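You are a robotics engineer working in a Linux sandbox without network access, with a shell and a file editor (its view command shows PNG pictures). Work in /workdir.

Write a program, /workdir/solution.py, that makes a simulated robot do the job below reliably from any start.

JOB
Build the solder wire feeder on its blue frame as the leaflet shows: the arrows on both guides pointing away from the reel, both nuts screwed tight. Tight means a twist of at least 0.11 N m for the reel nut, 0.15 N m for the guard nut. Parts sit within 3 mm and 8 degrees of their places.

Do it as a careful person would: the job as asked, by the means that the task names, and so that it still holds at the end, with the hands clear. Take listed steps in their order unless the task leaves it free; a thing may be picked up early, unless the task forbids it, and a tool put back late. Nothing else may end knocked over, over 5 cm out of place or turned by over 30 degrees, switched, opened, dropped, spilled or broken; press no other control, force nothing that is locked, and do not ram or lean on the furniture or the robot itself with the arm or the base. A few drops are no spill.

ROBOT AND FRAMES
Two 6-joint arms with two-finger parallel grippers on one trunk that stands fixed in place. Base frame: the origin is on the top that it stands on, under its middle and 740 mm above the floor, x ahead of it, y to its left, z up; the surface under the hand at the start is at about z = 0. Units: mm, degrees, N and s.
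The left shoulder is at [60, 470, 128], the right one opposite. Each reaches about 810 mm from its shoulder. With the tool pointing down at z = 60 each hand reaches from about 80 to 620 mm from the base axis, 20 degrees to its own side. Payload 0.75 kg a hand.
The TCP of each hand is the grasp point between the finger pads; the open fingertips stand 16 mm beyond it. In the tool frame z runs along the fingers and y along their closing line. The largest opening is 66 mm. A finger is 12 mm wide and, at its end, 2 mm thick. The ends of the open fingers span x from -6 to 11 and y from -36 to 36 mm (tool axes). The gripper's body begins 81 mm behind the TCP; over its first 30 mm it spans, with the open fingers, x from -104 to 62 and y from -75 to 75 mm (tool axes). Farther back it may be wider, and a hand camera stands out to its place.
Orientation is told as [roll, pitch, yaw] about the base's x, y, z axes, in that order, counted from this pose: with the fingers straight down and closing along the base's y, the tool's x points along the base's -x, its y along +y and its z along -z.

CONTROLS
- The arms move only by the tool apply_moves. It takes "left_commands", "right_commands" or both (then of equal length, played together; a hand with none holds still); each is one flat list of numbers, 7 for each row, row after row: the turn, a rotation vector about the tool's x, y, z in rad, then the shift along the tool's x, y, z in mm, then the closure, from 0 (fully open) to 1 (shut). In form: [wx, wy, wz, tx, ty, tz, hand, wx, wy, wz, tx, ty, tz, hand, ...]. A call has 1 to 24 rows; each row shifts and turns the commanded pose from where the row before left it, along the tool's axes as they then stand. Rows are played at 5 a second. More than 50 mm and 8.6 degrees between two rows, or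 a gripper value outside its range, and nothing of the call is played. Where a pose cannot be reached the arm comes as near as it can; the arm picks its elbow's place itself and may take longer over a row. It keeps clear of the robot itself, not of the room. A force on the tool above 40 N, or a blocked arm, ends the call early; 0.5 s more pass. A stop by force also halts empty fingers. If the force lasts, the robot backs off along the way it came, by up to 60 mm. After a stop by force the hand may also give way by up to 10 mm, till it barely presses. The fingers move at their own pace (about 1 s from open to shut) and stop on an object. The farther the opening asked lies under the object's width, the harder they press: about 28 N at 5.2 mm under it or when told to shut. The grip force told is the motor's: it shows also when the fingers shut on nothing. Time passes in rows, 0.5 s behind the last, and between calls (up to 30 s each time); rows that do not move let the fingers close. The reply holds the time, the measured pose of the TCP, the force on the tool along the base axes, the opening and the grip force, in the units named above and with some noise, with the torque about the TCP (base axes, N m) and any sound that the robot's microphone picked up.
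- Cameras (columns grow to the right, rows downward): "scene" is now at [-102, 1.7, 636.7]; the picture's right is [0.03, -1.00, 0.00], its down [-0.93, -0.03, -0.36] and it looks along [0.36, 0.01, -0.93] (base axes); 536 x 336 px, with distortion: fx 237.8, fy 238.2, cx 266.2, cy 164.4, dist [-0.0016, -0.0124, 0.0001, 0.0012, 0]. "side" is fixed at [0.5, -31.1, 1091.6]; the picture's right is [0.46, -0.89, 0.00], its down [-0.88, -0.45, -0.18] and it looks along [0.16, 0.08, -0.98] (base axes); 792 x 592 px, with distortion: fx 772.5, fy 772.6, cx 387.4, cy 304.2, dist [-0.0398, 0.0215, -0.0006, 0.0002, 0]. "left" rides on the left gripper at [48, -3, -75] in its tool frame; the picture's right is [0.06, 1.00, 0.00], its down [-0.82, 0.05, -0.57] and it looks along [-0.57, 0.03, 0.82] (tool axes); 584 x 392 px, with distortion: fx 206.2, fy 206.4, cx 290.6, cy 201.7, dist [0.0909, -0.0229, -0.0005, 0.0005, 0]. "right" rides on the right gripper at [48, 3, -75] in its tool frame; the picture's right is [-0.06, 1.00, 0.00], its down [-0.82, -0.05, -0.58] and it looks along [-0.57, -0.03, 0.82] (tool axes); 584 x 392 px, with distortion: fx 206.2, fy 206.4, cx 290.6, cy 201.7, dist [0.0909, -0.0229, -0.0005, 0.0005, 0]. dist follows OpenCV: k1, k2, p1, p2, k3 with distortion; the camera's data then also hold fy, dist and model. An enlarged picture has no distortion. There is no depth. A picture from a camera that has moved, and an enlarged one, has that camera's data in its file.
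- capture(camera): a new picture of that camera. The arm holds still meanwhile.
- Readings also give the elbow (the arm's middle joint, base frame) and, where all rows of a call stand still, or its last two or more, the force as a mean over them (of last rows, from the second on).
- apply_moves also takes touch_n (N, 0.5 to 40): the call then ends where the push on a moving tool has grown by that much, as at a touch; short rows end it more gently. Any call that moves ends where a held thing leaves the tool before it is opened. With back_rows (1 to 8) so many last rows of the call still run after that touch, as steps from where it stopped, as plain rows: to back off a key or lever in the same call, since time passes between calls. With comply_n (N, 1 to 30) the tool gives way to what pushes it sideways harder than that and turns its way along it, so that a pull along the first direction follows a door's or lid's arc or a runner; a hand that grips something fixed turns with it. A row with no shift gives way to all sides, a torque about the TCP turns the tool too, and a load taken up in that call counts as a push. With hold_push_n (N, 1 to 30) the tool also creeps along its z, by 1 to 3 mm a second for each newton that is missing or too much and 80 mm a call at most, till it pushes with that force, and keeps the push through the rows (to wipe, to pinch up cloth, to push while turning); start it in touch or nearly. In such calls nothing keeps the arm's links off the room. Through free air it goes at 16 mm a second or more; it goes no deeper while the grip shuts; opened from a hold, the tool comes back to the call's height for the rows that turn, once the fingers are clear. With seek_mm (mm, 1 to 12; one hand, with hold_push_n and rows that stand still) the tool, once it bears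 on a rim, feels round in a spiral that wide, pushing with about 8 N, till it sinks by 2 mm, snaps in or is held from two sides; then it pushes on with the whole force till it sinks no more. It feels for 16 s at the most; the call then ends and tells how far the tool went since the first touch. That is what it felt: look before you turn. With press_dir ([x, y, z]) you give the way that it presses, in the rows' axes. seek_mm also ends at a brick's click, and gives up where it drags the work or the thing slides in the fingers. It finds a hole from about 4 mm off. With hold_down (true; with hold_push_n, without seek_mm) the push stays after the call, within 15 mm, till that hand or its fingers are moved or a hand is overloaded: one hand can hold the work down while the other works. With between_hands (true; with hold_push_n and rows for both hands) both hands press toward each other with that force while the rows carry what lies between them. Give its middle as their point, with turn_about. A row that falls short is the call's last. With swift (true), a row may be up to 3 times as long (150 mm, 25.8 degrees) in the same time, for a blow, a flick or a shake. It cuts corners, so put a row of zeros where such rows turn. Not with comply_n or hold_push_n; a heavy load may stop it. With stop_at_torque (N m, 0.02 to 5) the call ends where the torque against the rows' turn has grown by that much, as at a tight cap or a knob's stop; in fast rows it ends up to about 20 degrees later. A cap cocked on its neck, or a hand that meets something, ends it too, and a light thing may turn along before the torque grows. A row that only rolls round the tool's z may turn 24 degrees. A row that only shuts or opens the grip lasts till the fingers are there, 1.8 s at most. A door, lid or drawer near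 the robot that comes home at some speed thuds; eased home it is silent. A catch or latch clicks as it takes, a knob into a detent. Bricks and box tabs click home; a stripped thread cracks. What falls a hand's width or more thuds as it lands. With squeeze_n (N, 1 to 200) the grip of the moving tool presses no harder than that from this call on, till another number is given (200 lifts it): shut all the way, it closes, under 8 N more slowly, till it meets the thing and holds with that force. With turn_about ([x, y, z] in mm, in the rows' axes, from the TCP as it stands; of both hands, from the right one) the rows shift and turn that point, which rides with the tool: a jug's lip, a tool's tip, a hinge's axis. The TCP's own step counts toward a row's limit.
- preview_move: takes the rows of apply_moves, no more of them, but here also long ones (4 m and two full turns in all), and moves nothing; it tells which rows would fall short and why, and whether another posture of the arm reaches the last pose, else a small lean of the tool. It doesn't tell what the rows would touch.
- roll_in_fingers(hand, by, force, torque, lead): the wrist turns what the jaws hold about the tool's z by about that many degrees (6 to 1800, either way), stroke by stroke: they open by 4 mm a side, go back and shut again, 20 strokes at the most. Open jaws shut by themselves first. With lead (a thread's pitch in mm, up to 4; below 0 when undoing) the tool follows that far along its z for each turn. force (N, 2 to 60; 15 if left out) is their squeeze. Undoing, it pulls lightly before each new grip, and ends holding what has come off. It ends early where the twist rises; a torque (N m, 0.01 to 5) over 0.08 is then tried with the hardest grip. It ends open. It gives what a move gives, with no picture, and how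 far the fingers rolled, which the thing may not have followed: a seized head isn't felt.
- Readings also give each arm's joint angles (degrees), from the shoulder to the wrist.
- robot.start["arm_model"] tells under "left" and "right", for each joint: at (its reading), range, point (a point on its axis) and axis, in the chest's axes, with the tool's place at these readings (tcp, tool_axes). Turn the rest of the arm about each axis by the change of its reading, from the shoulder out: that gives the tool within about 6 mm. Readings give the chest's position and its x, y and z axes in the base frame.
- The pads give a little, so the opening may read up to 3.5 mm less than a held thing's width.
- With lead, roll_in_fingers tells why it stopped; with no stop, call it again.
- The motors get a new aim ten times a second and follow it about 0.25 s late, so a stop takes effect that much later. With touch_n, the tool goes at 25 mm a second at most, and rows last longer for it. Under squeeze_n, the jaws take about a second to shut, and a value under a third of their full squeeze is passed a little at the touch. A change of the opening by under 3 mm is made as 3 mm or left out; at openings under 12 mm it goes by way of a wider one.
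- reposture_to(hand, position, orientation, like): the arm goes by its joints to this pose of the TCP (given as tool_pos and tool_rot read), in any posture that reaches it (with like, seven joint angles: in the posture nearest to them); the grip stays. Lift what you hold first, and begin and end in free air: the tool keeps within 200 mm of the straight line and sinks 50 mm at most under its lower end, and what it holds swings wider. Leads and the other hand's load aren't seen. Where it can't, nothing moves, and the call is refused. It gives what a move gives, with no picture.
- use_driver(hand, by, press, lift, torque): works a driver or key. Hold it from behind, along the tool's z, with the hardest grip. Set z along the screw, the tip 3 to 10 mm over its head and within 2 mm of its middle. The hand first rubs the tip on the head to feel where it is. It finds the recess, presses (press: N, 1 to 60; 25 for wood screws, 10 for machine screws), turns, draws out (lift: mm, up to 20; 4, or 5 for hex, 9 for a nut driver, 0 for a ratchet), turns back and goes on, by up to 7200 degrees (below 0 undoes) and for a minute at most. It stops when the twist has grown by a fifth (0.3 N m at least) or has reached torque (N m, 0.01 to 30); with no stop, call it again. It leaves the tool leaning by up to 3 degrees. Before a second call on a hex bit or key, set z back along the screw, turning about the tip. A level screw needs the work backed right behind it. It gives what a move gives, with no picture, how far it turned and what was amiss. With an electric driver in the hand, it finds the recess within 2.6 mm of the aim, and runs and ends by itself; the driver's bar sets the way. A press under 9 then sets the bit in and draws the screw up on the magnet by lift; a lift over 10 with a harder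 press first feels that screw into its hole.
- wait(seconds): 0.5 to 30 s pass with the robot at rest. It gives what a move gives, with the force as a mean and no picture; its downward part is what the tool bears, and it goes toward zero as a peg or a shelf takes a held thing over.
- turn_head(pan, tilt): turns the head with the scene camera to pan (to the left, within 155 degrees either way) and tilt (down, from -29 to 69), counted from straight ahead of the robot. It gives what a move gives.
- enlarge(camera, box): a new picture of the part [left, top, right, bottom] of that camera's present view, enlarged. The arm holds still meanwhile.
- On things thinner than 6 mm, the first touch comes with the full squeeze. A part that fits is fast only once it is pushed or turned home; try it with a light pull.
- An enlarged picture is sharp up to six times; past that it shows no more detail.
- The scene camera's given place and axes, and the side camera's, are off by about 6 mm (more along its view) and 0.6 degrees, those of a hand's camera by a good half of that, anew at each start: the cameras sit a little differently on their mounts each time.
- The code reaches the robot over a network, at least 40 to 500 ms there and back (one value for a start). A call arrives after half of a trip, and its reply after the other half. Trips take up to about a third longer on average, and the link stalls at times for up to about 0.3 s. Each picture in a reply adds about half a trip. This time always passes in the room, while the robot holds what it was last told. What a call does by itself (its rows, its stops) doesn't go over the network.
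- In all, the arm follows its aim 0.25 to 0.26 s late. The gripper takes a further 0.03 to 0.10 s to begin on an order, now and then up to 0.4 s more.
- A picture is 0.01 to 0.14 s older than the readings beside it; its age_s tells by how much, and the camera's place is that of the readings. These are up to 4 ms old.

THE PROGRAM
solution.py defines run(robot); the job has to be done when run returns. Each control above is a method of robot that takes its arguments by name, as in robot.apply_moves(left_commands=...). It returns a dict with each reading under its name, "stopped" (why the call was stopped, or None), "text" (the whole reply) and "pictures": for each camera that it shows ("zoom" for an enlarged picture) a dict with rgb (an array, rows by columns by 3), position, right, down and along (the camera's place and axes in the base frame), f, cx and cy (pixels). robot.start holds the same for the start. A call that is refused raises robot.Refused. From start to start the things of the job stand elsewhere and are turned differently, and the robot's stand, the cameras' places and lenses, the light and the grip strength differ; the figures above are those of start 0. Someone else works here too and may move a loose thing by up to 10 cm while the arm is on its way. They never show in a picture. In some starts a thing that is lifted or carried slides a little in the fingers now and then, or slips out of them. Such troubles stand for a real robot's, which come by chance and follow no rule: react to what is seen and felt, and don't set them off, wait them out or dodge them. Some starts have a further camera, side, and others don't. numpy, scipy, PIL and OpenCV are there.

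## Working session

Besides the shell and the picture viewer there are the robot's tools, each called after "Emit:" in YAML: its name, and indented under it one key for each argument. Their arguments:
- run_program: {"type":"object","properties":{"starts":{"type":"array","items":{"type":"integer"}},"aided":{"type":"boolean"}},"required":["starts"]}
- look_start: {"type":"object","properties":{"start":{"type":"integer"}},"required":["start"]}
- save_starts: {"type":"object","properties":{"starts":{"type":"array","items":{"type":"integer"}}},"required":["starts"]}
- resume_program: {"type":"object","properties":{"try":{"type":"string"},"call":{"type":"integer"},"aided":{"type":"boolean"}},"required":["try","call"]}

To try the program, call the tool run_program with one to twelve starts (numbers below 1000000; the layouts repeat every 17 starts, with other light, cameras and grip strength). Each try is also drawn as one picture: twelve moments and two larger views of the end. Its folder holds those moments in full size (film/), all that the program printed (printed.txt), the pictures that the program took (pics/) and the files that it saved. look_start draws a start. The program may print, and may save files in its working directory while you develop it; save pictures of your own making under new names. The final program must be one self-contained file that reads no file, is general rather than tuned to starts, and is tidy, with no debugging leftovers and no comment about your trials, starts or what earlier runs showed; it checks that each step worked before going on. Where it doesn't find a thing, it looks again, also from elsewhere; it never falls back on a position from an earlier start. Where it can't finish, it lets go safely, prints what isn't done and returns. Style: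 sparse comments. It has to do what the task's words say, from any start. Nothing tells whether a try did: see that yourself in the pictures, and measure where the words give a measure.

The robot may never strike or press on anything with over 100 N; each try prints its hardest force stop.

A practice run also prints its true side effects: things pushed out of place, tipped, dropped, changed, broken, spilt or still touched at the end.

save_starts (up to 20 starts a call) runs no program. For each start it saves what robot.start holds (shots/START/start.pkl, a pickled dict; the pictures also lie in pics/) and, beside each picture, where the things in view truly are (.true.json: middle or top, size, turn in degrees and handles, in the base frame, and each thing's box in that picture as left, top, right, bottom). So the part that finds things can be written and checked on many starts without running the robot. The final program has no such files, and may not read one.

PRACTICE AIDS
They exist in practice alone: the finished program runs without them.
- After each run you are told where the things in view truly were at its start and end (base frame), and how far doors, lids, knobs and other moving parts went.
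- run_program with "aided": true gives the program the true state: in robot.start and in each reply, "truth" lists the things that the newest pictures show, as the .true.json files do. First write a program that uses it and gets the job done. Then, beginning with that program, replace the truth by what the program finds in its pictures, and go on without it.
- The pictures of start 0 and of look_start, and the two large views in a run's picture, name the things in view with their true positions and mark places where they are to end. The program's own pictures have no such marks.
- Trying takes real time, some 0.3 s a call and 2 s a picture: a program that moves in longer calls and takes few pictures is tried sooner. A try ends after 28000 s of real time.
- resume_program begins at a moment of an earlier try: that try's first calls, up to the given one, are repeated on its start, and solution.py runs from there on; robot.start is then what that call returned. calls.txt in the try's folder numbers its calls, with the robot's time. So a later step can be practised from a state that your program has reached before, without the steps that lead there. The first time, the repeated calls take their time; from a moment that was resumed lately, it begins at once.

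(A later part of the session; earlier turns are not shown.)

```bash
cd /workdir; cat src/h_job.py
```

```text
# ---------------------------------------------------------------- what the hands see

class Sight:
    """Fits things in the hands' pictures. frame is the frame's pose as last seen, tilt and all."""

    def __init__(self, room):
        self.room, self.frame = room, None

    def see_frame(self, arm, views, fresh=False, doubt=1.0):
        """Fits the frame; looks for it all over the first picture if it is not where it was."""
        view = views[0]
        hand = [view.fingers] + ([(arm.load.shape, view.tool @ arm.held, 0.8)] if arm.load else [])
        prior = self.room.frame if fresh else self.frame
        spread = np.array([6, 6, 2.5, 0.6, 0.6, 3] if fresh else [3, 3, 1, 0.3, 0.3, 2]) * doubt

        def fit(T):
            for reach in ((4 * doubt, 2), (2, 1, 0.5)):
                result = Fit(FRAME, views, T, spread, others=hand + self.room.mounted(T), reach=reach)
                T = result.pose
            return result

        def best(fits):
            return max(fits, key=lambda f: f.score + f.weakest + 0.06 * (f is first))

        found = first = fit(prior)
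        if found.weakest < (0.48 if fresh else 0.38):
            found = best([found] + [fit(prior @ shift(*step)) for step in [*ring(0, 0, 0, 4.5, 6), *ring(0, 0, 0, 9, 8)]])
        if found.weakest < 0.33:
            finds = search(BASE, Tones(view, hidden_by(view, hand)), prior[:3, 3], 140, hand)
            found = best([found] + [fit(T) for _, T in finds[:6] if abs(yaw_of(inv(prior) @ T)) < 60])
        LOG(f"frame {found.score:.2f}/{found.weakest:.2f} moved {twist(inv(prior) @ found.pose).round(1)} sd {found.spread.round(2)}")  # dev
        SHOW("frame", views, [(FRAME, found.pose, hand + self.room.mounted(found.pose))], arm)  # dev
        if found.score > 0.33 and found.weakest > (0.25 if fresh else 0.2):
            self.frame, self.room.frame = found.pose, upright(found.pose, PLATE_Z)
        elif fresh or found.score < 0.25:
            raise Trouble("the frame is not in sight")
        return found

    def see_load(self, arm):
        """Fits the held part, which may have slid or swung between the fingers; gives the picture if it is found."""
        view = arm.zoom(apply(arm.tool @ arm.held, arm.load.shape.points), 14)
        kind, prior = arm.load, view.tool @ arm.held
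        pivot = view.tool @ shift(2, 0, TIP - 3)

        def fit(T, slack):
            spread = [1.5 * slack, 0.6, 1.5 * slack, 0.8, 1.5 * slack, 1.5 if kind.period else 0.01]
            return Fit(kind.shape, [view], T, spread, pivot, [view.fingers], (2, 1, 0.4))

        steps = [(0, 0, 0)] + [(x, 0, z) for x in (-1.2, 1.2) for z in (-3, -1, 2) if not arm.sureness]
        found = best_of(fit(pivot @ shift(*step) @ inv(pivot) @ prior, 1) for step in steps)
        if found.score < max(0.9 * arm.sureness, 0.5):
            slips = [pivot @ shift(x, 0, z) @ turn(y=swing) @ inv(pivot) @ prior
                     for x in (-5, 0, 5) for z in (-3, 1, 5, 9) for swing in (-30, -15, 0, 15, 30)]
            other = fit(best_of(fit(T, 3) for T in slips).pose, 2)
            found = other if other.score > found.score + 0.03 else found
        LOG(f"held {found.score:.2f} moved {twist(inv(pivot) @ found.pose @ inv(prior) @ pivot).round(1)} sd {found.spread.round(2)} gap {arm.gap}")  # dev
        SHOW("held", [view], [(kind.shape, found.pose, [view.fingers])], arm, kind)  # dev
        if found.score < 0.33:
            return None
        arm.held, arm.sureness = inv(view.tool) @ found.pose, found.score
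        return view

    def inspect(self, arm, frame=True, fresh=False):
        """Looks at the held part and at the frame under it."""
        close = self.see_load(arm)
        if close is None:
            raise Trouble(f"the {arm.load.name} has turned in the fingers")
        if frame:
            self.see_frame(arm, [arm.look(), close], fresh)

    def see_fingers(self, arm):
        """Finds where the camera sits on the gripper, from the outline of the open fingers."""
        outline, view = finger_outline(arm.gap), arm.look()
        fit = best_of(Fit(outline, [view], view.tool, [5, 5, 5, 0.4, 0.4, 0.4], reach=(4, 2, 0.8, 0.4), start=view.tool @ shift(*step))
                      for step in itertools.product((-5, 0, 5), (-4, 4), (-5, 0, 5)))
        LOG(f"fingers {fit.score:.2f} {twist(inv(view.tool) @ fit.pose).round(2)} sd {fit.spread.round(2)}")  # dev
        if fit.score > 0.6:
            arm.mount = inv(fit.pose) @ view.pose
        return fit.score > 0.6

    def spot(self, arm, kind, expected, radius=130):
        """The pose of an upright thing in the hand's picture, near where it is expected; None if it is not there."""
        view = arm.look()
        covers = [view.fingers] + ([] if self.room.frame is None else self.room.mounted(self.room.frame))
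        finds = search(kind, Tones(view, hidden_by(view, covers)), expected[:3, 3], radius, covers)
        finds = [T for quality, T in finds if quality > 0.7 and self.room.vacant(kind, apply(upright(T, expected[2, 3]), kind.centre))]
        LOG("spot", [(T[:3, 3] - expected[:3, 3]).round() for T in finds[:1]])  # dev
        SHOW("spot", [view], [(kind.shape, T, covers) for T in finds[:1]], arm, kind)  # dev
        return kind.alike(upright(finds[0], finds[0][2, 3]), expected) if finds else None

    def refine(self, arm, kind, part, doubt, tumbled=False):
        """The exact pose of a part under the hand."""
        view = arm.zoom(apply(part, kind.shape.points), 8 + 2 * doubt)
        others = [view.fingers] + (self.room.known(kind) if tumbled else [])
        spread = kind.spread(0.7 * doubt, 0.7 * doubt, 1.5, 2) if tumbled else kind.spread(doubt, 0.6 * doubt, 0.3, 5 * doubt)
        starts = [part] + [shift(*step) @ part for step in ring(0, 0, 0, doubt, 6)]
        starts += [part @ turn(z=yaw) for yaw in (-20, 20) if kind.period == 60]
        fit = best_of(Fit(kind.shape, [view], part, spread, others=others, reach=(2.5, 1.2, 0.5), start=T) for T in starts)
        LOG(f"refine {fit.score:.2f} moved {twist(inv(part) @ fit.pose).round(1)} z {fit.pose[2, 3]:.1f} sd {fit.spread.round(2)} arrow {kind.arrow(view, fit.pose):.2f}")  # dev
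        SHOW("refine", [view], [(kind.shape, fit.pose, others)], arm, kind)  # dev
        if fit.score < (0.25 if tumbled else 0.35) or kind.arrow(view, fit.pose) < 0:
            raise Trouble(f"the {kind.name} is not where it was")
        return fit.pose

    def check(self, arm, kind):
        """The pose of a part that has been let go on its pins, relative to its seat; None if it is not there."""
        close = arm.zoom(apply(self.frame @ kind.seat, kind.shape.points), 14)
        self.room.seated.append(kind)
        try:
            self.see_frame(arm, [arm.look(), close])
        finally:
            self.room.seated.remove(kind)
        seat = self.frame @ kind.seat
        others = [close.fingers, *self.room.mounted(self.frame)]
        fits = [Fit(kind.shape, [close], seat @ shift(z=z), kind.spread(0.5, 2, 2, 3), others=others, reach=(2, 1, 0.5))
                for z in np.arange(0, kind.entry + 2, 3)]
        fit = max(fits, key=lambda f: f.score + 0.05 * (f is fits[0]))
        miss = inv(seat) @ fit.pose
        LOG(f"check {kind.name} {fit.score:.2f} {twist(miss).round(1)} sd {fit.spread.round(2)} arrow {kind.arrow(close, fit.pose):.2f}")  # dev
        SHOW("check", [close], [(kind.shape, fit.pose, others)], arm, kind)  # dev
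        return miss if fit.score > 0.35 and kind.arrow(close, fit.pose) >= 0 else None


# ---------------------------------------------------------------- the job

class Job:
    def __init__(self, robot):
        self.robot = robot
        self.arms = [Arm(robot, "left"), Arm(robot, "right")]
        self.room = Room(robot, self.arms)
        self.planner = Planner(self.room)
        self.sight = Sight(self.room)
        self.pinned = self.tight = False
        self.astray = None

    def travel(self, arm, goal):
        q = arm.joints_for(goal)
        if q is None:
            raise Trouble(f"the {arm.hand} arm can't reach")
        if not arm.follow(self.planner.route(arm, q)):
            raise Trouble(f"the {arm.hand} arm was stopped: {arm.stopped}")

    def park(self, but=None):
        for arm in self.arms:
            home = shift(arm.shoulder[0] + 170, arm.shoulder[1], 310) @ DOWN
            if arm is not but and norm(arm.miss(home)[:3]) > 40:
                self.travel(arm, home)
                before = arm.read  # dev
                arm.reposture(arm.aim[:3, 3])
                LOG(f"parked {arm.hand} jump {twist(inv(before) @ arm.read).round(1)} drift {arm.drift.round(1)} bias {arm.bias.round(1)}")  # dev

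    def calibrate(self, arm):
        """Finds the joints' offsets and the camera's mount from several views of the frame."""
        self.park(but=arm)
        sure = self.sight.see_fingers(arm)
        mount, first = arm.mount, self.room.frame
        known = any(other.calibrated for other in self.arms)
        doubts = np.r_[[2.0] * 6, [0.25 if sure else 4] * 3, [0.25] * 3, [2, 2, 0.3, 0.5] if known else [10, 10, 0.3, 2]]
        seen, x = [], np.zeros(16)

        def frame(x):
            return first @ untwist([*x[12:15], 0, 0, x[15]])

        def misfit(x):
            poses = [inv(frame(x)) @ arm.chain.forward(q + x[:6]) @ untwist(x[6:12]) @ mount @ T for q, T in seen]
            return np.concatenate([twist(T) / [0.4, 0.4, 0.6, 0.2, 0.2, 0.15] for T in poses] + [x / doubts])

        for distance, roll, aside in ((190, 0, (0, 0)), (130, 0, (30, 45)), (130, -45, (-45, 30)), (130, -110, (-20, -45)),
                                      (130, 0, (45, -35)), (125, 90, (0, 0))):
            self.travel(arm, self.planner.vantage(arm, self.room.frame[:3, 3], distance, roll, aside))
            arm.play([arm.aim])
            view = arm.look()
            try:
                fit = self.sight.see_frame(arm, [view], True, 1.3 if seen else 3)
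            except Trouble:
                continue
            seen.append((view.joints, inv(view.pose) @ fit.pose))
            x = least_squares(misfit, x, loss="soft_l1").x
            arm.offsets, arm.mount = x[:6], untwist(x[6:12]) @ mount
            self.room.frame = upright(frame(x), PLATE_Z)
        LOG("calibrated", arm.hand, len(seen), x.round(2), "rms", misfit(x)[:-16].reshape(-1, 6).std(0).round(1))  # dev
        if len(seen) < 3:
            raise Trouble(f"the {arm.hand} hand does not see the frame")
        if not known:
            self.room.correct_head(shift(*(self.room.frame - first)[:2, 3]))
        arm.calibrated = True

    def allowed(self, arm, tool):
        """Whether the robot itself lets the hand go there, and a little farther."""
        self.park(but=arm)
        out = tool[:2, 3] - arm.shoulder[:2]
        above = arm.joints_for(arm.raised(tool))
        down = arm.joints_for(shift(*-4 * out / norm(out), -3) @ tool, above + arm.offsets)
        return down is not None and arm.allows(self.planner.route(arm, above) + [down])

    def choose(self, kind):
        verdicts = {}
        for carry in self.planner.carries(kind):
            for T in (carry.pick @ carry.grasp.tool, carry.put @ carry.grasp.tool):
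                key = (carry.arm.hand, T.round(1).tobytes())
                if key not in verdicts:
                    verdicts[key] = self.allowed(carry.arm, T)
                if not verdicts[key]:
                    break
            else:
                LOG(f"plan {carry.arm.hand} w{carry.grasp.width} lean {tilt_of(carry.pick @ carry.grasp.tool @ DOWN):.0f}>{tilt_of(carry.put @ carry.grasp.tool @ DOWN):.0f} tilt {tilt_of(carry.pick):.0f}>{tilt_of(carry.put):.0f} cost {carry.cost:.1f} q6 {[round(carry.arm.joints_for(T @ carry.grasp.tool)[5]) for T in (carry.pick, carry.put)]}", '' if carry.final else f"to {carry.put[:2, 3].round()}")  # dev
                self.park(but=carry.arm)
                return carry
            if len(verdicts) > 60:
                break
        self.room.forget(kind)
        raise Trouble(f"no hand gets at the {kind.name}")

    def opening(self, kind, grasp, tool):
        """An opening that leaves as much room inside the fingers as outside them."""
        room = clearance(tool, grasp.width + 4, self.room.obstacles(kind))
        return min(grasp.width + 4 + np.clip(room - 2, 0, 12), OPEN)

    @staticmethod
    def centre(arm, tool, across, up, aloft=False):
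        """Corrects the pose of the open fingers round a part."""
        for _ in range(4):
            miss = arm.miss(tool)
            LOG(f"  centre {_} {miss.round(1)} F {arm.force} z {arm.tool[2, 3]:.1f}")  # dev
            if norm(miss[:2]) < across and abs(miss[2]) < up:
                break
            arm.move(tool, free=aloft or abs(miss[2]) < 3)

    @staticmethod
    def shut(arm, kind, grasp, part):
        held = inv(arm.tool) @ part
        arm.grip(0)
        LOG(f"gripped gap {arm.gap} of {grasp.width}, {arm.force}")  # dev
        if not -4 - 0.04 * grasp.width < arm.gap - grasp.width < 2:
            arm.grip(grasp.width + 12)
            raise Trouble(f"the fingers missed the {kind.name}")
        arm.load, arm.grasp, arm.sureness, arm.held_gap = kind, grasp, 0.0, arm.gap
        arm.held = shift(y=-apply(held, grasp.tool[:3, 3])[1]) @ held

    def confirm(self, kind, carry):
        """The pose of a part on the bench as the hand above it sees it, if the plan still fits that."""
        part = self.sight.spot(carry.arm, kind, carry.pick)
        if part is None:
            self.room.forget(kind)
            raise Trouble(f"the {kind.name} is not where it was")
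        self.room.loose[kind] = upright(part, 0)
        obstacles = self.room.obstacles(kind)
        before, now = (self.planner.cost(carry.arm, upright(T, 0) @ carry.grasp.tool, carry.grasp.width, obstacles) for T in (carry.pick, part))
        if norm(part[:2, 3] - carry.pick[:2, 3]) > 35 or now > before + 6:
            raise Trouble(f"the {kind.name} lies otherwise than was thought")
        return part

    def take(self, kind, carry):
        """Finds a part from above, closes in on it and grips it."""
        arm, grasp, tumbled = carry.arm, carry.grasp, self.astray is not None
        arm.closure = 0.0
        self.travel(arm, arm.raised(carry.pick @ grasp.tool))
        part = carry.pick if tumbled or carry.pick[2, 3] > 10 else self.confirm(kind, carry)
        clear = grasp.tool @ shift(z=-kind.depth(grasp.tool))
        arm.settle(arm.raised(part @ clear @ shift(z=-35), 0), 4, 6)
        part = self.sight.refine(arm, kind, part, 4, tumbled)
        arm.closure = 1 - self.opening(kind, grasp, part @ grasp.tool) / OPEN
        arm.settle(part @ clear @ shift(z=-7), 1.5, 3)
        closer = self.sight.refine(arm, kind, part, 1.5, tumbled)
        if norm(closer[:2, 3] - part[:2, 3]) > 3 + 2 * tumbled:
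            raise Trouble(f"the {kind.name} is being moved")
        arm.settle(closer @ grasp.tool @ shift(z=-4), 2, 2.5)
        self.centre(arm, closer @ grasp.tool, 1.0 if kind.torque else 1.5, 1.5)
< truncated lines 271-284 >
...             arm.move(shift(*self.room.frame[:3, :3] @ out + [0, 0, 2]) @ arm.tool, 6, free=False)
        arm.settle(shift(z=20) @ arm.tool, 5, 8)
        self.sight.inspect(arm, frame=False)
        if apply(arm.held @ inv(gripped), [0, 0, TIP])[2] > TIP + 4.5:
            raise Trouble(f"the {kind.name} has slid in the fingers")

    def release(self, arm):
        kind, arm.load = arm.load, None
        arm.relax()
        arm.grip(self.opening(kind, arm.grasp, arm.tool))
        LOG(f"released z {arm.tool[2, 3]:.1f} F {arm.force}")  # dev
        arm.move(arm.raised(arm.tool @ shift(z=-kind.depth(arm.grasp.tool) - 14), 0), 15, free=False)

    def put_down(self, arm, place):
        """Sets the held part on the bench; it stays tilted if the hand would have to lean too far."""
        kind = arm.load

        def goal(height):
            tool = place @ inv(arm.held)
            tool = tool if tilt_of(tool @ DOWN) < LEAN - 8 else place @ arm.grasp.tool
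            return shift(z=height) @ kind.standing(tool @ arm.held) @ inv(arm.held)

        if norm((arm.tool - goal(0))[:2, 3]) > 15 or norm(arm.miss(goal(0))[3:]) > 25:
            self.travel(arm, arm.raised(goal(0)))
        arm.settle(goal(30), 5, 6)
        if self.sight.see_load(arm):
            arm.settle(goal(8), 3, 3)
        arm.sink(goal(0), press=2.5)
        LOG("put down", twist(inv(place) @ arm.tool @ arm.held).round(1), arm.force)  # dev
        part = arm.tool @ arm.held
        self.room.loose[kind] = upright(part, 0)
        if tilt_of(part) > 8 or not arm.sureness:
            self.astray = part[:2, 3]
        self.release(arm)

    def let_go(self):
        """Frees the hands: a part stays on its pins if it is on them, and else goes back on the bench."""
        for arm in self.arms:
            if arm.load is None:
                continue
            kind, part, picked = arm.load, arm.tool @ arm.held, self.room.loose[arm.load]
            arm.grasp = arm.grasp._replace(tool=inv(arm.held))
            if self.on_pins(kind, inv(self.room.frame @ kind.seat) @ part):
                self.pinned = True
                self.release(arm)
            elif norm((part - picked)[:3, 3]) < 35 and abs(picked[2, 3]) + tilt_of(picked) < 5:
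                self.put_down(arm, upright(part, 0))
            else:
                places = self.planner.settings(kind, arm, arm.grasp, self.room.obstacles(kind))
                self.put_down(arm, places[0][1] if places else picked)

    @staticmethod
    def on_pins(kind, miss):
        return norm(miss[:2, 3]) < 4 and miss[2, 3] < kind.entry - 2.5

    def seat(self, arm, seat):
        """Brings the held part over its pins and down on them."""
        kind, sight = arm.load, self.sight

        def goal(height):
            return sight.frame @ shift(z=height) @ seat @ inv(arm.held)

        def miss():
            return twist(inv(sight.frame @ seat) @ arm.tool @ arm.held)

        sight.frame = self.room.frame
        self.travel(arm, arm.raised(goal(kind.entry + 22)))
        planned = self.planner.cost(arm, goal(0), arm.grasp.width, self.room.obstacles(kind), kind.entry + 12)
        sight.inspect(arm, fresh=True)
        if self.planner.cost(arm, goal(0), arm.grasp.width, self.room.obstacles(kind), kind.entry + 12) > max(planned, 25) + 25:
            raise Trouble(f"the {kind.name} needs another grip")
        if arm.miss(goal(kind.entry + 22))[2] < -10:
            arm.settle(arm.raised(goal(kind.entry + 22), 0), 4, 5)
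            sight.inspect(arm, fresh=True)
        for attempt, aside in enumerate([np.zeros(3)] * 3 + [*ring(0, 0, 0, 1.2, 5)[[0, 2, 4, 1, 3]]]):
            arm.settle(goal(kind.entry + 8), 2, 2.5)
            sight.inspect(arm)
            arm.settle(shift(*aside) @ goal(kind.entry + 3), 0.7, 2.5, 7)
            arm.sink(shift(*aside) @ goal(kind.entry - 5.5), 5.5, 2)
            LOG(f"in {miss().round(1)} F {arm.force}")  # dev
            sight.inspect(arm, frame=False)
            if miss()[2] < kind.entry - 2.5 and norm(miss()[:2]) < 2.5:
                for step in (6,) if kind.torque else (6, 10):
                    arm.sink(goal(0), step, step - 3)
                    LOG(f"down {miss().round(1)} F {arm.force}")  # dev
                    if miss()[2] < 1:
                        break
                sight.inspect(arm)
                LOG("seat", miss().round(1))  # dev
                deep = kind.entry - 2.5 if kind.torque else kind.entry - 4.5 if attempt else 4
                if miss()[2] < deep and norm(miss()[:2]) < 2.5:
                    return
            arm.move(goal(kind.entry + 5), 10, free=False)
        raise Trouble(f"the {kind.name} does not go on")

    def sweep(self, arm, kind):
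        """The clear range of the wrist's roll round the present one, growing as a nut is tightened."""
        obstacles = self.room.obstacles(kind)
        for least in (2, -3, -8):
            ends = []
            for way in (-10, 10):
                joints = [np.r_[arm.q[:5], -arm.side * roll] for roll in np.arange(arm.rolled + way, 16 * way, way)]
                clear = [clearance(arm.chain.forward(q + arm.offsets), arm.gap + 12, obstacles) > least for q in joints]
                count = (clear + [False]).index(False)
                while count and not arm.allows(joints[:count]):
                    count = max(count - 2, 0)
                ends.append(arm.rolled + count * way)
            LOG("sweep", np.round(ends), round(arm.rolled))  # dev
            if ends[1] - ends[0] > 75:
                return ends
        raise Trouble(f"there is no room to turn the {kind.name}")

    def regrip(self, arm, kind, roll):
        """Lets go of a nut, turns the wrist back to that roll and grips the nut again, well centred."""
        grasp, nut, arm.load = arm.grasp, arm.tool @ arm.held, None
        arm.relax()
        arm.grip(grasp.width + 12)
        self.centre(arm, nut @ inv(arm.held), 2.5, 3, True)
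        arm.roll(roll - arm.rolled)
        nut = self.sight.refine(arm, kind, kind.alike(nut, arm.tool @ DOWN), 1.5)
        LOG("nut", twist(inv(self.sight.frame @ kind.seat) @ nut).round(1))  # dev
        dragged = shift(*(nut - self.sight.frame @ kind.seat)[:2, 3])
        if norm(dragged[:2, 3]) > 2:
            self.sight.frame, self.room.frame = dragged @ self.sight.frame, dragged @ self.room.frame
        self.centre(arm, nut @ grasp.tool, 1.0, 2, True)
        self.shut(arm, kind, grasp, nut)

    def screw(self, arm, kind):
        """Runs a nut down its stud in strokes of the wrist; then turns on slowly, till the twist is well over its measure."""
        start, end = self.sweep(arm, kind)
        margins, snug, turned = [0.07, 0.07, 0.05, 0.03, 0.02], False, 0.0
        while turned < 4000 and margins:
            arm.move(shift(z=-3) @ arm.tool, free=False)
            first = arm.rolled
            LOG(f"  pressed {arm.tool[:3, 3].round(1)} F {arm.force} bias {arm.bias.round(2)}")  # dev
            if snug:
                arm.roll(47.9, 2, stop_at_torque=kind.torque + margins[0])
                LOG(f"tighten {margins[0]} {first:.0f} {arm.rolled:.0f} Tz {arm.torque} F {arm.force} gap {arm.gap}")  # dev
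                if "torque" in (arm.stopped or ""):
                    arm.roll(24, 3)
                    LOG(f"extra {arm.rolled:.0f} Tz {arm.torque} F {arm.force} gap {arm.gap}")  # dev
                    return
                snug = False
            else:
                snug = not arm.roll(end - first, 13, stop_at_torque=0.1)
                LOG(f"stroke {first:.0f} {arm.rolled:.0f} {arm.tool[:3, 3].round(1)} Tz {arm.torque} F {arm.force} gap {arm.gap}")  # dev
                margins = margins[1:] if snug and arm.rolled - first < 30 else margins
            turned += max(arm.rolled - first, 80)
            self.regrip(arm, kind, start)
        raise Trouble(f"the {kind.name} does not get tight")

    def looker(self, point):
        """The arm that is best placed to look at a point; the other gets out of its way."""
        arm = min(self.arms, key=lambda arm: abs(norm(arm.shoulder[:2] - point[:2]) - 330))
        arm.closure = 0.0
        self.park(but=arm)
        return arm

    def lookouts(self, first):
        """Takes a hand over one spot of the bench after another."""
        spots = np.array([first, *itertools.product((110, 330), (-330, -110, 110, 330))], float)
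        for spot in spots[np.argsort(norm(spots - first))]:
            arm = self.looker(spot)
            self.travel(arm, self.planner.vantage(arm, [*spot, 0], 210, 0))
            yield arm, spot

    def find_frame(self):
        for arm, spot in self.lookouts(np.array([250, 0])):
            T = self.sight.spot(arm, BASE, shift(*spot, PLATE_Z), 190)
            if T is not None and self.room.on_bench(T[:2, 3]):
                return upright(T, PLATE_Z)
        raise Missing("the frame is nowhere in sight")

    def study(self, kind, point):
        """Looks at a point from three sides; gives the part's pose if it lies there, whichever way up."""
        arm, views = self.looker(point), []
        for roll in (-110, 0, 110):
            self.travel(arm, self.planner.vantage(arm, point, 120, roll, slant=0.6))
            arm.play([arm.aim])
            views.append(arm.zoom(ring(*point, kind.size), 40))
        quality, T = tumbled(kind, views, point, self.room.known(kind), self.room.headroom)
        LOG(f"study {point.round()} {quality:.2f} at {apply(T, kind.centre).round()} tilt {tilt_of(T):.0f}")  # dev
        SHOW("study", views, [(kind.shape, T, self.room.known(kind))], arm, kind)  # dev
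        if quality < 0.62 or not self.room.vacant(kind, apply(T, kind.centre)):
            return None
        return T @ shift(z=kind.height) @ turn(x=180) if kind.reversible and tilt_of(T) > 90 else T

    def hunt(self, kind):
        """Finds a part that may lie anywhere, first with the head's camera and then with the hands'."""
        last = next((T[:2, 3] for other, T in self.room.absent[::-1] if other is kind), np.array([250.0, 0]))
        last, tried = last if self.astray is None else self.astray, []
        for view in itertools.chain([self.room.overview], (arm.look() for arm, _ in self.lookouts(last))):
            for point in self.room.glimpses(kind, view, last)[:3]:
                if all(norm(point - other) > 25 for other in tried):
                    T = self.study(kind, point)
                    if T is not None:
                        standing = tilt_of(T) < 8 and T[2, 3] < 8
                        self.astray = None if standing else T[:2, 3]
                        return upright(T, 0) if standing else T
                    tried.append(point)
        raise Missing(f"the {kind.name} is nowhere in sight")

    def examine(self, kind):
        """Looks at a part's seat, also from elsewhere if need be; gives its pose relative to the seat, or None."""
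        seat = (self.room.frame @ kind.seat)[:3, 3]
        arm = min(self.arms, key=lambda arm: norm(arm.tool[:3, 3] - seat))
        found = None
        for roll in (None, 60, -60):
            if roll is not None or norm(arm.tool[:3, 3] - seat) > 140:
                arm.closure = 0.0
                self.park(but=arm)
                self.travel(arm, self.planner.vantage(arm, seat, 110, roll or 0))
            miss = self.sight.check(arm, kind)
            if miss is not None and miss[2, 3] < 3:
                return miss
            found = found if miss is None else miss
        return found

    def locate(self, kind):
        """Notes where a part is; gives its pose relative to its seat if it is on its pins."""
        miss = self.examine(kind) if self.pinned else None
        if miss is None:
            self.pinned = False
            self.park()
            self.room.survey()
            if self.astray is not None or kind not in self.room.loose:
                self.room.loose[kind] = self.hunt(kind)
                off = inv(self.room.frame @ kind.seat) @ self.room.loose[kind]
                miss = self.examine(kind) if norm(off[:2, 3]) < 12 and tilt_of(off) < 15 else None
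        if miss is not None:
            self.room.loose[kind], self.astray = self.room.frame @ kind.seat @ miss, None
        return miss

    def advance(self, kind):
        """Does the next thing that a part needs; True once it is seen to be fitted."""
        miss = self.locate(kind)
        if miss is not None and miss[2, 3] < 3 and (self.tight or not kind.torque):
            return True
        carry = self.choose(kind)
        arm = carry.arm
        self.take(kind, carry)
        if not (kind.torque and miss is not None and self.on_pins(kind, miss)):
            self.pinned = False
            self.lift(arm)
            if not carry.final:
                self.put_down(arm, carry.put)
                return False
            self.seat(arm, inv(self.room.frame) @ carry.put)
        self.pinned, self.tight = True, False
        if kind.torque:
            self.screw(arm, kind)
            self.tight = True
        self.release(arm)
        return False

    def fit_part(self, kind):
        self.pinned = self.tight = False
        troubles = 0
        for _ in range(20):
            try:
                self.let_go()
                if self.advance(kind):
                    del self.room.loose[kind]
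                    self.room.seated.append(kind)
                    return
            except Missing:
                raise
            except (Trouble, self.robot.Refused) as trouble:
                print(f"Trying again: {trouble}")
                LOG("TROUBLE", trouble)  # dev
                troubles += 1
                if troubles == 8:
                    break
                if isinstance(trouble, Slip):
                    self.astray = trouble.place
                elif troubles > 1 and kind in self.room.loose:
                    self.astray = self.room.loose[kind][:2, 3]
        raise Trouble(f"the {kind.name} could not be fitted")

    def build(self):
        for arm in self.arms:
            arm.reposture(arm.read[:3, 3] + [-20, 30 * arm.side, 25])
        self.park()
        self.room.survey()
        if self.room.frame is None:
            self.room.frame = self.find_frame()
        for arm in sorted(self.arms, key=lambda arm: norm(arm.shoulder - self.room.frame[:3, 3])):
            self.calibrate(arm)
        for kind in PARTS:
            LOG("=====", kind.name)  # dev
            self.fit_part(kind)

    def finish(self):
        self.let_go()
        self.park()


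def run(robot):
    robot = TAP(robot)  # dev
    job = Job(robot)
    for step in (job.build, job.finish):
        try:
            step()
        except (Trouble, robot.Refused) as trouble:
            print(f"Stopped: {trouble}")
    left = [kind.name for kind in PARTS if kind not in job.room.seated]
    print("Not done: " + ", ".join(left) if left else "The feeder is built.")
```

```bash
cd /workdir; cat src/g_room.py
```

```text
# ---------------------------------------------------------------- what stands where

class Room:
    def __init__(self, robot, arms):
        self.robot, self.arms = robot, arms
        self.frame = self.leaflet = self.overview = None
        self.loose, self.glimpsed = {}, {}
        self.seated = []
        self.absent = []
        self.head_error = np.eye(4)

    def panorama(self):
        """The head camera's view, put together from nine enlarged pictures."""
        whole = self.robot.capture(camera="scene")["pictures"]["scene"]
        height, width = whole["rgb"].shape[:2]
        wide = {key: whole[key] for key in ("position", "right", "down", "along")}
        wide.update({key: 3 * whole[key] for key in ("f", "cx", "cy")}, rgb=np.zeros((3 * height, 3 * width, 3), np.uint8))
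        for j, i in itertools.product(range(3), repeat=2):
            box = [i * width // 3, j * height // 3, (i + 1) * width // 3, (j + 1) * height // 3]
            tile = self.robot.enlarge(camera="scene", box=box)["pictures"]["zoom"]
            k = wide["f"] / tile["f"]
            warp = np.array([[k, 0, wide["cx"] - k * tile["cx"]], [0, k, wide["cy"] - k * tile["cy"]]])
            cv2.warpAffine(np.asarray(tile["rgb"], np.uint8), warp, (3 * width, 3 * height), wide["rgb"],
                           cv2.INTER_LINEAR, cv2.BORDER_TRANSPARENT)
        view = View(wide)
        view.pose = self.head_error @ view.pose
        return view

    def on_bench(self, p):
        reach = min(norm(p - arm.shoulder[:2]) for arm in self.arms)
        if self.leaflet is not None:
            x, y, _ = apply(inv(self.leaflet), [*p, 0])
            if x > 10 and abs(y) < 215 + 0.3 * x:
                return False
        return 100 < reach < 680 and p[0] > -120 and abs(p[1]) < 680 and norm(p) > 55

    def survey(self):
        """Finds the frame and the loose parts with the head camera."""
        self.robot.turn_head(pan=0, tilt=69)
        view = self.overview = self.panorama()
        if self.leaflet is None:
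            merit, leaflet = find_leaflet(view)
            self.leaflet = leaflet if merit > 0.08 else None
        if self.frame is None:
            finds = search(BASE, Tones(view), np.array([250, 0, PLATE_Z]), 720, allowed=self.on_bench)
            self.frame = upright(finds[0][1], PLATE_Z) if finds and finds[0][0] > 0.6 else None
        built = [] if self.frame is None else [(shape, T, 3) for shape, T, _ in [(FRAME, self.frame, 0), *self.mounted(self.frame)]]
        tones = Tones(view, hidden_by(view, built) if built else None)
        finds = [(quality, kind, upright(T, 0)) for kind in PARTS if kind not in self.seated
                 for quality, T in search(kind, tones, np.array([250.0, 0, 0]), 720, built, self.on_bench)]
        found = {}
        for quality, kind, T in sorted(finds, key=lambda f: -f[0]):
            taken = [*found.values(), *(P for other, P in self.absent if other is kind)]
            if quality > 0.72 and kind not in found and all(norm(P[:2, 3] - T[:2, 3]) > 20 for P in taken):
                found[kind] = T
                if kind not in self.loose or all(kind.differs(T, old[kind]) for old in (self.loose, self.glimpsed) if kind in old):
                    self.loose[kind] = T
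                    LOG(f"survey {kind.name} {quality:.2f} {T[:3, 3].round()} {yaw_of(T):.0f}")  # dev
        self.glimpsed = found
        LOG("unseen", [k.name for k in PARTS if k not in found and k not in self.seated])  # dev
        SHOW("survey", [view], [(kind.shape, T, []) for kind, T in found.items()])  # dev

    def glimpses(self, kind, view, last):
        """Points on the bench or the frame where a part's colour shows, the likeliest first."""
        centre, half, cell = np.array([250.0, 0]), 340, 2.0
        key = flatten(view, Stain(kind, view, self.known(kind)).key, 10, centre, half, cell)
        found = []
        for strength, row, col in blobs(key, kind.blob / cell):
            low = np.r_[centre + (np.array([col, row]) - half) * cell, 10]
            high = view.on_plane(view.pixels(low), PLATE_Z + 14)[0]
            point = high if self.headroom(high[None] - [0, 0, 22]) < 5 else low
            if self.on_bench(point[:2]) and self.vacant(kind, point):
                found.append((strength / (1 + norm(point[:2] - last) / 250), point))
        return [point for _, point in sorted(found, key=lambda f: -f[0])]

    def correct_head(self, step):
        """Allows for the head camera's error, once a hand has shown it."""
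        self.head_error = step @ self.head_error
        self.loose, self.glimpsed = ({kind: step @ T for kind, T in known.items()} for known in (self.loose, self.glimpsed))
        if self.leaflet is not None:
            self.leaflet = step @ self.leaflet

    def forget(self, kind):
        """Notes that a part is not where it was thought to be."""
        self.absent.append((kind, self.loose.pop(kind)))

    def parts(self, without=None):
        placed = [*self.loose.items(), *((kind, self.frame @ kind.seat) for kind in self.seated)]
        return [(kind, T) for kind, T in placed if kind is not without]

    def vacant(self, kind, point):
        """Whether no other part is known to be there."""
        return all(norm(apply(T, other.centre) - point) > 14 for other, T in self.parts(kind))

    def known(self, without):
        """The frame's posts and the other parts, as things that hide a part."""
        return [(POSTS, self.frame, 1.0)] + [(kind.shape, T, 1.0) for kind, T in self.parts(without)]

    def mounted(self, frame, without=None):
        """The seated parts, as things that hide others."""
        return [(kind.shape, frame @ kind.seat, 0.8) for kind in self.seated if kind is not without]

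    def solids(self, without=None):
        """The things whose places are well known, and the leaflet, as shapes with their poses."""
        known = [(kind.shape, T) for kind, T in self.parts(without)] + [(FRAME, self.frame)] * (self.frame is not None)
        return known + [(MAST, np.eye(4))], [(LEAFLET, self.leaflet)] * (self.leaflet is not None)

    def obstacles(self, without=None):
        return [np.vstack([apply(T, shape.skin) for shape, T in group] + [np.zeros((0, 3))]) for group in self.solids(without)]

    def headroom(self, X):
        """How far the lowest of the points X lies over the bench or the frame's plate."""
        return min(X[:, 2].min(), SLAB.distance(apply(inv(self.frame), X)))

    def top(self, X, without):
        """The height of the tallest thing on the bench near the points X; small things are taken to lie anywhere."""
        near = [(shape, T) for shape, T in self.solids(without)[0] if shape.distance(apply(inv(T), X) * [1, 1, 0]) < 25]
        return max([20] + [apply(T, shape.points)[:, 2].max() for shape, T in near])

    def free_space(self, without):
        """A function that tells how far points on the bench lie from whatever stands there."""
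        corner, cell = np.array([-100.0, -700.0]), 2.0
        free = np.zeros((700, 300), np.uint8)
        free[60:-60, 30:-30] = 1
        outlines = [apply(T, shape.points) for shape, T in self.solids(without)[0]]
        outlines += [ring(*arm.shoulder, 110) for arm in self.arms]
        if self.leaflet is not None:
            outlines.append(apply(self.leaflet, rect(-15, 300, -230, 230, 0)))
        for X in outlines:
            cv2.fillConvexPoly(free, cv2.convexHull(((X[:, :2] - corner) / cell).astype(np.int32)), 0)
        distance = cv2.distanceTransform(free, cv2.DIST_L2, 5) * cell

        def room(X):
            col, row = np.clip((X[..., :2] - corner) / cell, 0, [299, 699]).astype(int).T
            return distance[row, col]

        return room


def clearance(tool, gap, obstacles):
    """The room round the gripper in mm; the leaflet is less surely known and counts as nearer."""
    room = np.inf
    for points, doubt in zip(obstacles, (0, 10)):
        X = apply(inv(tool), points[norm(points - apply(tool, [0, 0, -90])) < 200])
        room = min(room, fingers(round(gap)).distance(X) - doubt, WRIST.distance(X) - doubt - 3)
    lowest = apply(tool, WRIST.points)[:, 2].min()
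    return min(room, lowest - 3)


# ---------------------------------------------------------------- planning

LEAN = 40
Carry = collections.namedtuple("Carry", "cost arm grasp pick put final")


class Planner:
    def __init__(self, room):
        self.room = room

    def route(self, arm, q):
        """A clear way at travelling height to the motor angles q."""
        obstacles = self.room.obstacles(arm.load)
        start = arm.joints_for(arm.raised(arm.tool), arm.q + arm.offsets)
        start = arm.q if start is None else start
        ways = [[q]]
        for radius, z, roll in itertools.product((330, 260), (TRAVEL_Z + 20, 260), (start[5], q[5])):
            swing = np.radians(-arm.side * (start[0] + q[0]) / 2)
            via = arm.joints_for(shift(*arm.shoulder[:2] + radius * np.array([np.cos(swing), np.sin(swing)]), z) @ DOWN)
            ways += [[np.r_[via[:5], roll], q]] if via is not None else []
        best = (-np.inf, None)
        for way in ways:
            path = [p for a, b in zip([start] + way, way) for p in arm.path(a, b, 28 if arm.load else 45)]
            rooms = [clearance(arm.chain.forward(p + arm.offsets), arm.gap, obstacles) for p in [start] + path]
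            best = max(best, (min(rooms), path), key=lambda b: b[0])
            if min(rooms) >= min(15, rooms[0], rooms[-1]):
                break
        path = self.lowered(arm, [start] + best[1], obstacles) if arm.load else [start] + best[1]
        return (arm.path(arm.q, path[0]) if arm.tool[2, 3] < TRAVEL_Z - 8 else []) + path[1:]

    def lowered(self, arm, path, obstacles):
        """The same way, but with the load as near to the bench as the things on it allow."""
        def clear(tool):
            load = apply(tool @ arm.held, arm.load.shape.skin)
            return (norm(tool[:2, 3] - arm.shoulder[:2]) > 200 and load[:, 2].min() > self.room.top(load, arm.load) + 18
                    and clearance(tool, arm.gap, obstacles) > 20)

        poses = [arm.chain.forward(q + arm.offsets) for q in path]
        drops = np.array([next((d for d in (90, 75, 60, 45, 30) if clear(shift(z=-d) @ T)), 0) for T in poses])
        drops[0] *= arm.tool[2, 3] < TRAVEL_Z - 8
        apart = np.abs(np.arange(len(path))[:, None] - np.arange(len(path)))
        drops = (drops + 25 * np.maximum(apart - 1, 0)).min(1)
        return [arm.chain.inverse(shift(z=-d) @ T, q) - arm.offsets for d, T, q in zip(drops, poses, path)]

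    def vantage(self, arm, point, distance, roll, aside=(0, 0), slant=-0.2):
        """A clear pose of the hand from which its camera sees the point, the wrist rolled as near to roll as may be."""
        obstacles = self.room.obstacles(arm.load)
        options = []
        for yaw in range(0, 360, 20):
            wanted = shift(*point) @ shift(*aside) @ turn(z=yaw) @ DOWN @ shift(slant * distance, 0, -distance)
            tool = arm.raised(wanted)
            q = arm.joints_for(tool)
            if q is not None:
                cramped = max(20 - clearance(tool, arm.gap, obstacles), 0)
                options.append((abs(q[5] - roll) + 2 * norm(tool[:3, 3] - wanted[:3, 3]) + 10 * cramped, yaw, tool))
        if not options:
            raise Trouble(f"the {arm.hand} arm can't reach")
        return min(options)[2]

    def cost(self, arm, tool, width, obstacles, rise=45.0):
        """How awkward it is to come down to a pose of the gripper from that far above; infinite if it can't be had."""
        above = shift(z=rise) @ tool
        wrist = apply(above, [0, 0, -arm.chain.hand_length]) - arm.shoulder
        slack = arm.chain.stretch - norm(wrist)
        out = tool[:2, 3] - arm.shoulder[:2]
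        radial = np.r_[out / norm(out), 0]
        nearest = 135 + 42 * min(abs(tool[:3, 1] @ radial) / 0.8, 1) + 57 * tool[:3, 2] @ radial - 0.3 * (tool[2, 3] - 18)
        q = arm.joints_for(tool) if slack > 10 and norm(out) > nearest - 12 and tilt_of(tool @ DOWN) < LEAN + 3 else None
        if q is None or abs(q[5]) > 162 or abs(q[3]) > 75 or q[4] < 15 or arm.joints_for(arm.raised(tool), q + arm.offsets) is None:
            return np.inf
        room = min(clearance(T, width + 4, obstacles) for T in (tool, shift(z=20) @ tool, above, arm.raised(above)))
        scrape = max(1.5 - self.room.headroom(apply(tool, fingers(round(width)).points)), 0)
        return (60 / (max(room, 0) + 1.5) + 10 * max(-room, 0) + 10 * scrape + (q[5] / 110) ** 2
                + max(70 - slack, 0) ** 2 / 400 + max(nearest + 20 - norm(out), 0) / 2)

    def holds(self, kind, part, takers, obstacles, rise=45.0, extra=lambda tool: 0.0):
        """For each arm and grasp, the few best turns of a part at that pose, as (cost, pose)."""
        found = []
        for arm, grasp in takers:
            poses = [part @ t for t in kind.turns]
            rated = [(self.cost(arm, T @ grasp.tool, grasp.width, obstacles, rise) + extra(T @ grasp.tool), T) for T in poses]
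            found.append(sorted((r for r in rated if r[0] < np.inf), key=lambda r: r[0])[:8])
        return found

    def blindness(self, tool):
        """Grows as the camera stands off the frame's middle, where it sees less of it."""
        x, y, _ = apply(inv(self.room.frame) @ tool, [60, 0, 0])
        return np.hypot(0.6 * x, y) / 30

    def carries(self, kind):
        """Ways to take a part to its seat, or to a place from which that is easier; the best first."""
        obstacles = self.room.obstacles(kind)
        options = self.rightings(kind, obstacles) if tilt_of(self.room.loose[kind]) > 10 else []
        fitters = list(itertools.product(self.room.arms, kind.grasps))
        puts = self.holds(kind, self.room.frame @ kind.seat, fitters, obstacles, kind.entry + 12, self.blindness)
        picks = self.holds(kind, self.room.loose[kind], fitters, obstacles)
        direct = [Carry(a + b + grasp.cost + abs(yaw_of(inv(pick) @ put)) / 200, arm, grasp, pick, put, True)
                  for (arm, grasp), here, there in zip(fitters, picks, puts) for (a, pick), (b, put) in itertools.product(here, there)]
        direct.sort(key=lambda carry: carry.cost)
        yield from (carry for carry in direct if carry.cost < 25)

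        movers = list(itertools.product(self.room.arms, kind.all_grasps))
        picks = self.holds(kind, self.room.loose[kind], movers, obstacles)
        movers = sorted(((here[0][0] + mover[1].cost, mover, here) for mover, here in zip(movers, picks) if here), key=lambda m: m[0])
        fitters = [(there[0][0] + fitter[1].cost, fitter) for fitter, there in zip(fitters, puts) if there]
        options += [carry for carry in direct if carry.cost >= 25]
        for arm in self.room.arms:
            mine = [m for m in movers if m[1][0] is arm][:4]
            for T in self.places(kind, arm, {fitter[0] for _, fitter in fitters}) if mine and fitters else []:
                places = self.holds(kind, T, [m[1] for m in mine], obstacles, 35)
                again = self.holds(kind, T, [fitter for _, fitter in fitters], obstacles)
                rest = min((c + here[0][0] for (c, _), here in zip(fitters, again) if here), default=np.inf)
                options += [Carry(a + grasp.cost + there[0][0] + rest + 4, arm, grasp, pick, there[0][1], False)
                            for (_, (_, grasp), here), there in zip(mine, places) if there and rest < np.inf for a, pick in here[:3]]
        yield from sorted(options, key=lambda carry: carry.cost)

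    def rightings(self, kind, obstacles):
        """Ways to take a part that has tipped over, and to set it down as upright as may be."""
        picks = []
        for grasp in kind.side_grasps:
            poses = [self.room.loose[kind] @ t for t in kind.turns]
            slants = [abs((T @ grasp.tool)[2, 1]) for T in poses]
            picks += [(self.cost(arm, T @ grasp.tool, grasp.width, obstacles) + grasp.cost + 25 * slant, arm, grasp, T)
                      for T, slant in zip(poses, slants) if slant < 0.5 for arm in self.room.arms]
        picks = sorted((p for p in picks if p[0] < 130), key=lambda p: p[0] + tilt_of(self.lie(p[2])))
        return [Carry(a + b + 15, arm, grasp, pick, put, False)
                for a, arm, grasp, pick in picks[:8] for b, put in self.settings(kind, arm, grasp, obstacles)[:3]]

    @staticmethod
    def lie(grasp):
        """The most upright turn that the hand can give a part near the bench."""
        T = min((DOWN @ turn(y=lean) @ inv(grasp.tool) for lean in range(-LEAN, LEAN + 1, 4)), key=tilt_of)
        return pose(rot=T[:3, :3]) if tilt_of(T) > 5 else np.eye(4)

    def settings(self, kind, arm, grasp, obstacles):
        """Poses in which a hand can set a part down on the bench, as (cost, pose), the best first."""
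        rated = [(self.cost(arm, T @ grasp.tool, grasp.width, obstacles, 35) + tilt_of(T), T)
                 for T in self.places(kind, arm, [arm], self.lie(grasp))]
        return sorted((r for r in rated if r[0] < np.inf), key=lambda r: r[0])

    def places(self, kind, mover, takers, lie=None):
        """Free poses of a part on the bench, upright or turned as lie is, within reach of its mover and of a taker."""
        room = self.room.free_space(kind)
        spots = np.array(list(itertools.product(range(0, 440, 10), range(-400, 401, 10))), float)
        reach = [norm(spots - arm.shoulder[:2]) for arm in (mover, *takers)]
        far = np.maximum(reach[0], np.min(reach[1:], axis=0))
        merit = (np.minimum(room(spots) - kind.size, 50) - 0.5 * np.maximum(far - 530, 0)
                 - np.maximum(260 - np.min(reach, axis=0), 0) - 0.02 * norm(spots - mover.tool[:2, 3]))
        merit[(far > 610) | (room(spots) < 15)] = -np.inf
        for _ in range(6):
            if merit.max() == -np.inf:
                return
            spot = spots[merit.argmax()]
            merit[norm(spots - spot) < 35] = -np.inf
            for yaw in range(0, 360, 30) if kind.period > 60 or lie is not None else [0]:
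                T = shift(*spot) @ turn(z=yaw) @ (np.eye(4) if lie is None else lie) @ shift(*-kind.middle)
                if room(apply(T, kind.shape.skin)).min() > 12:
                    yield kind.standing(T)
```

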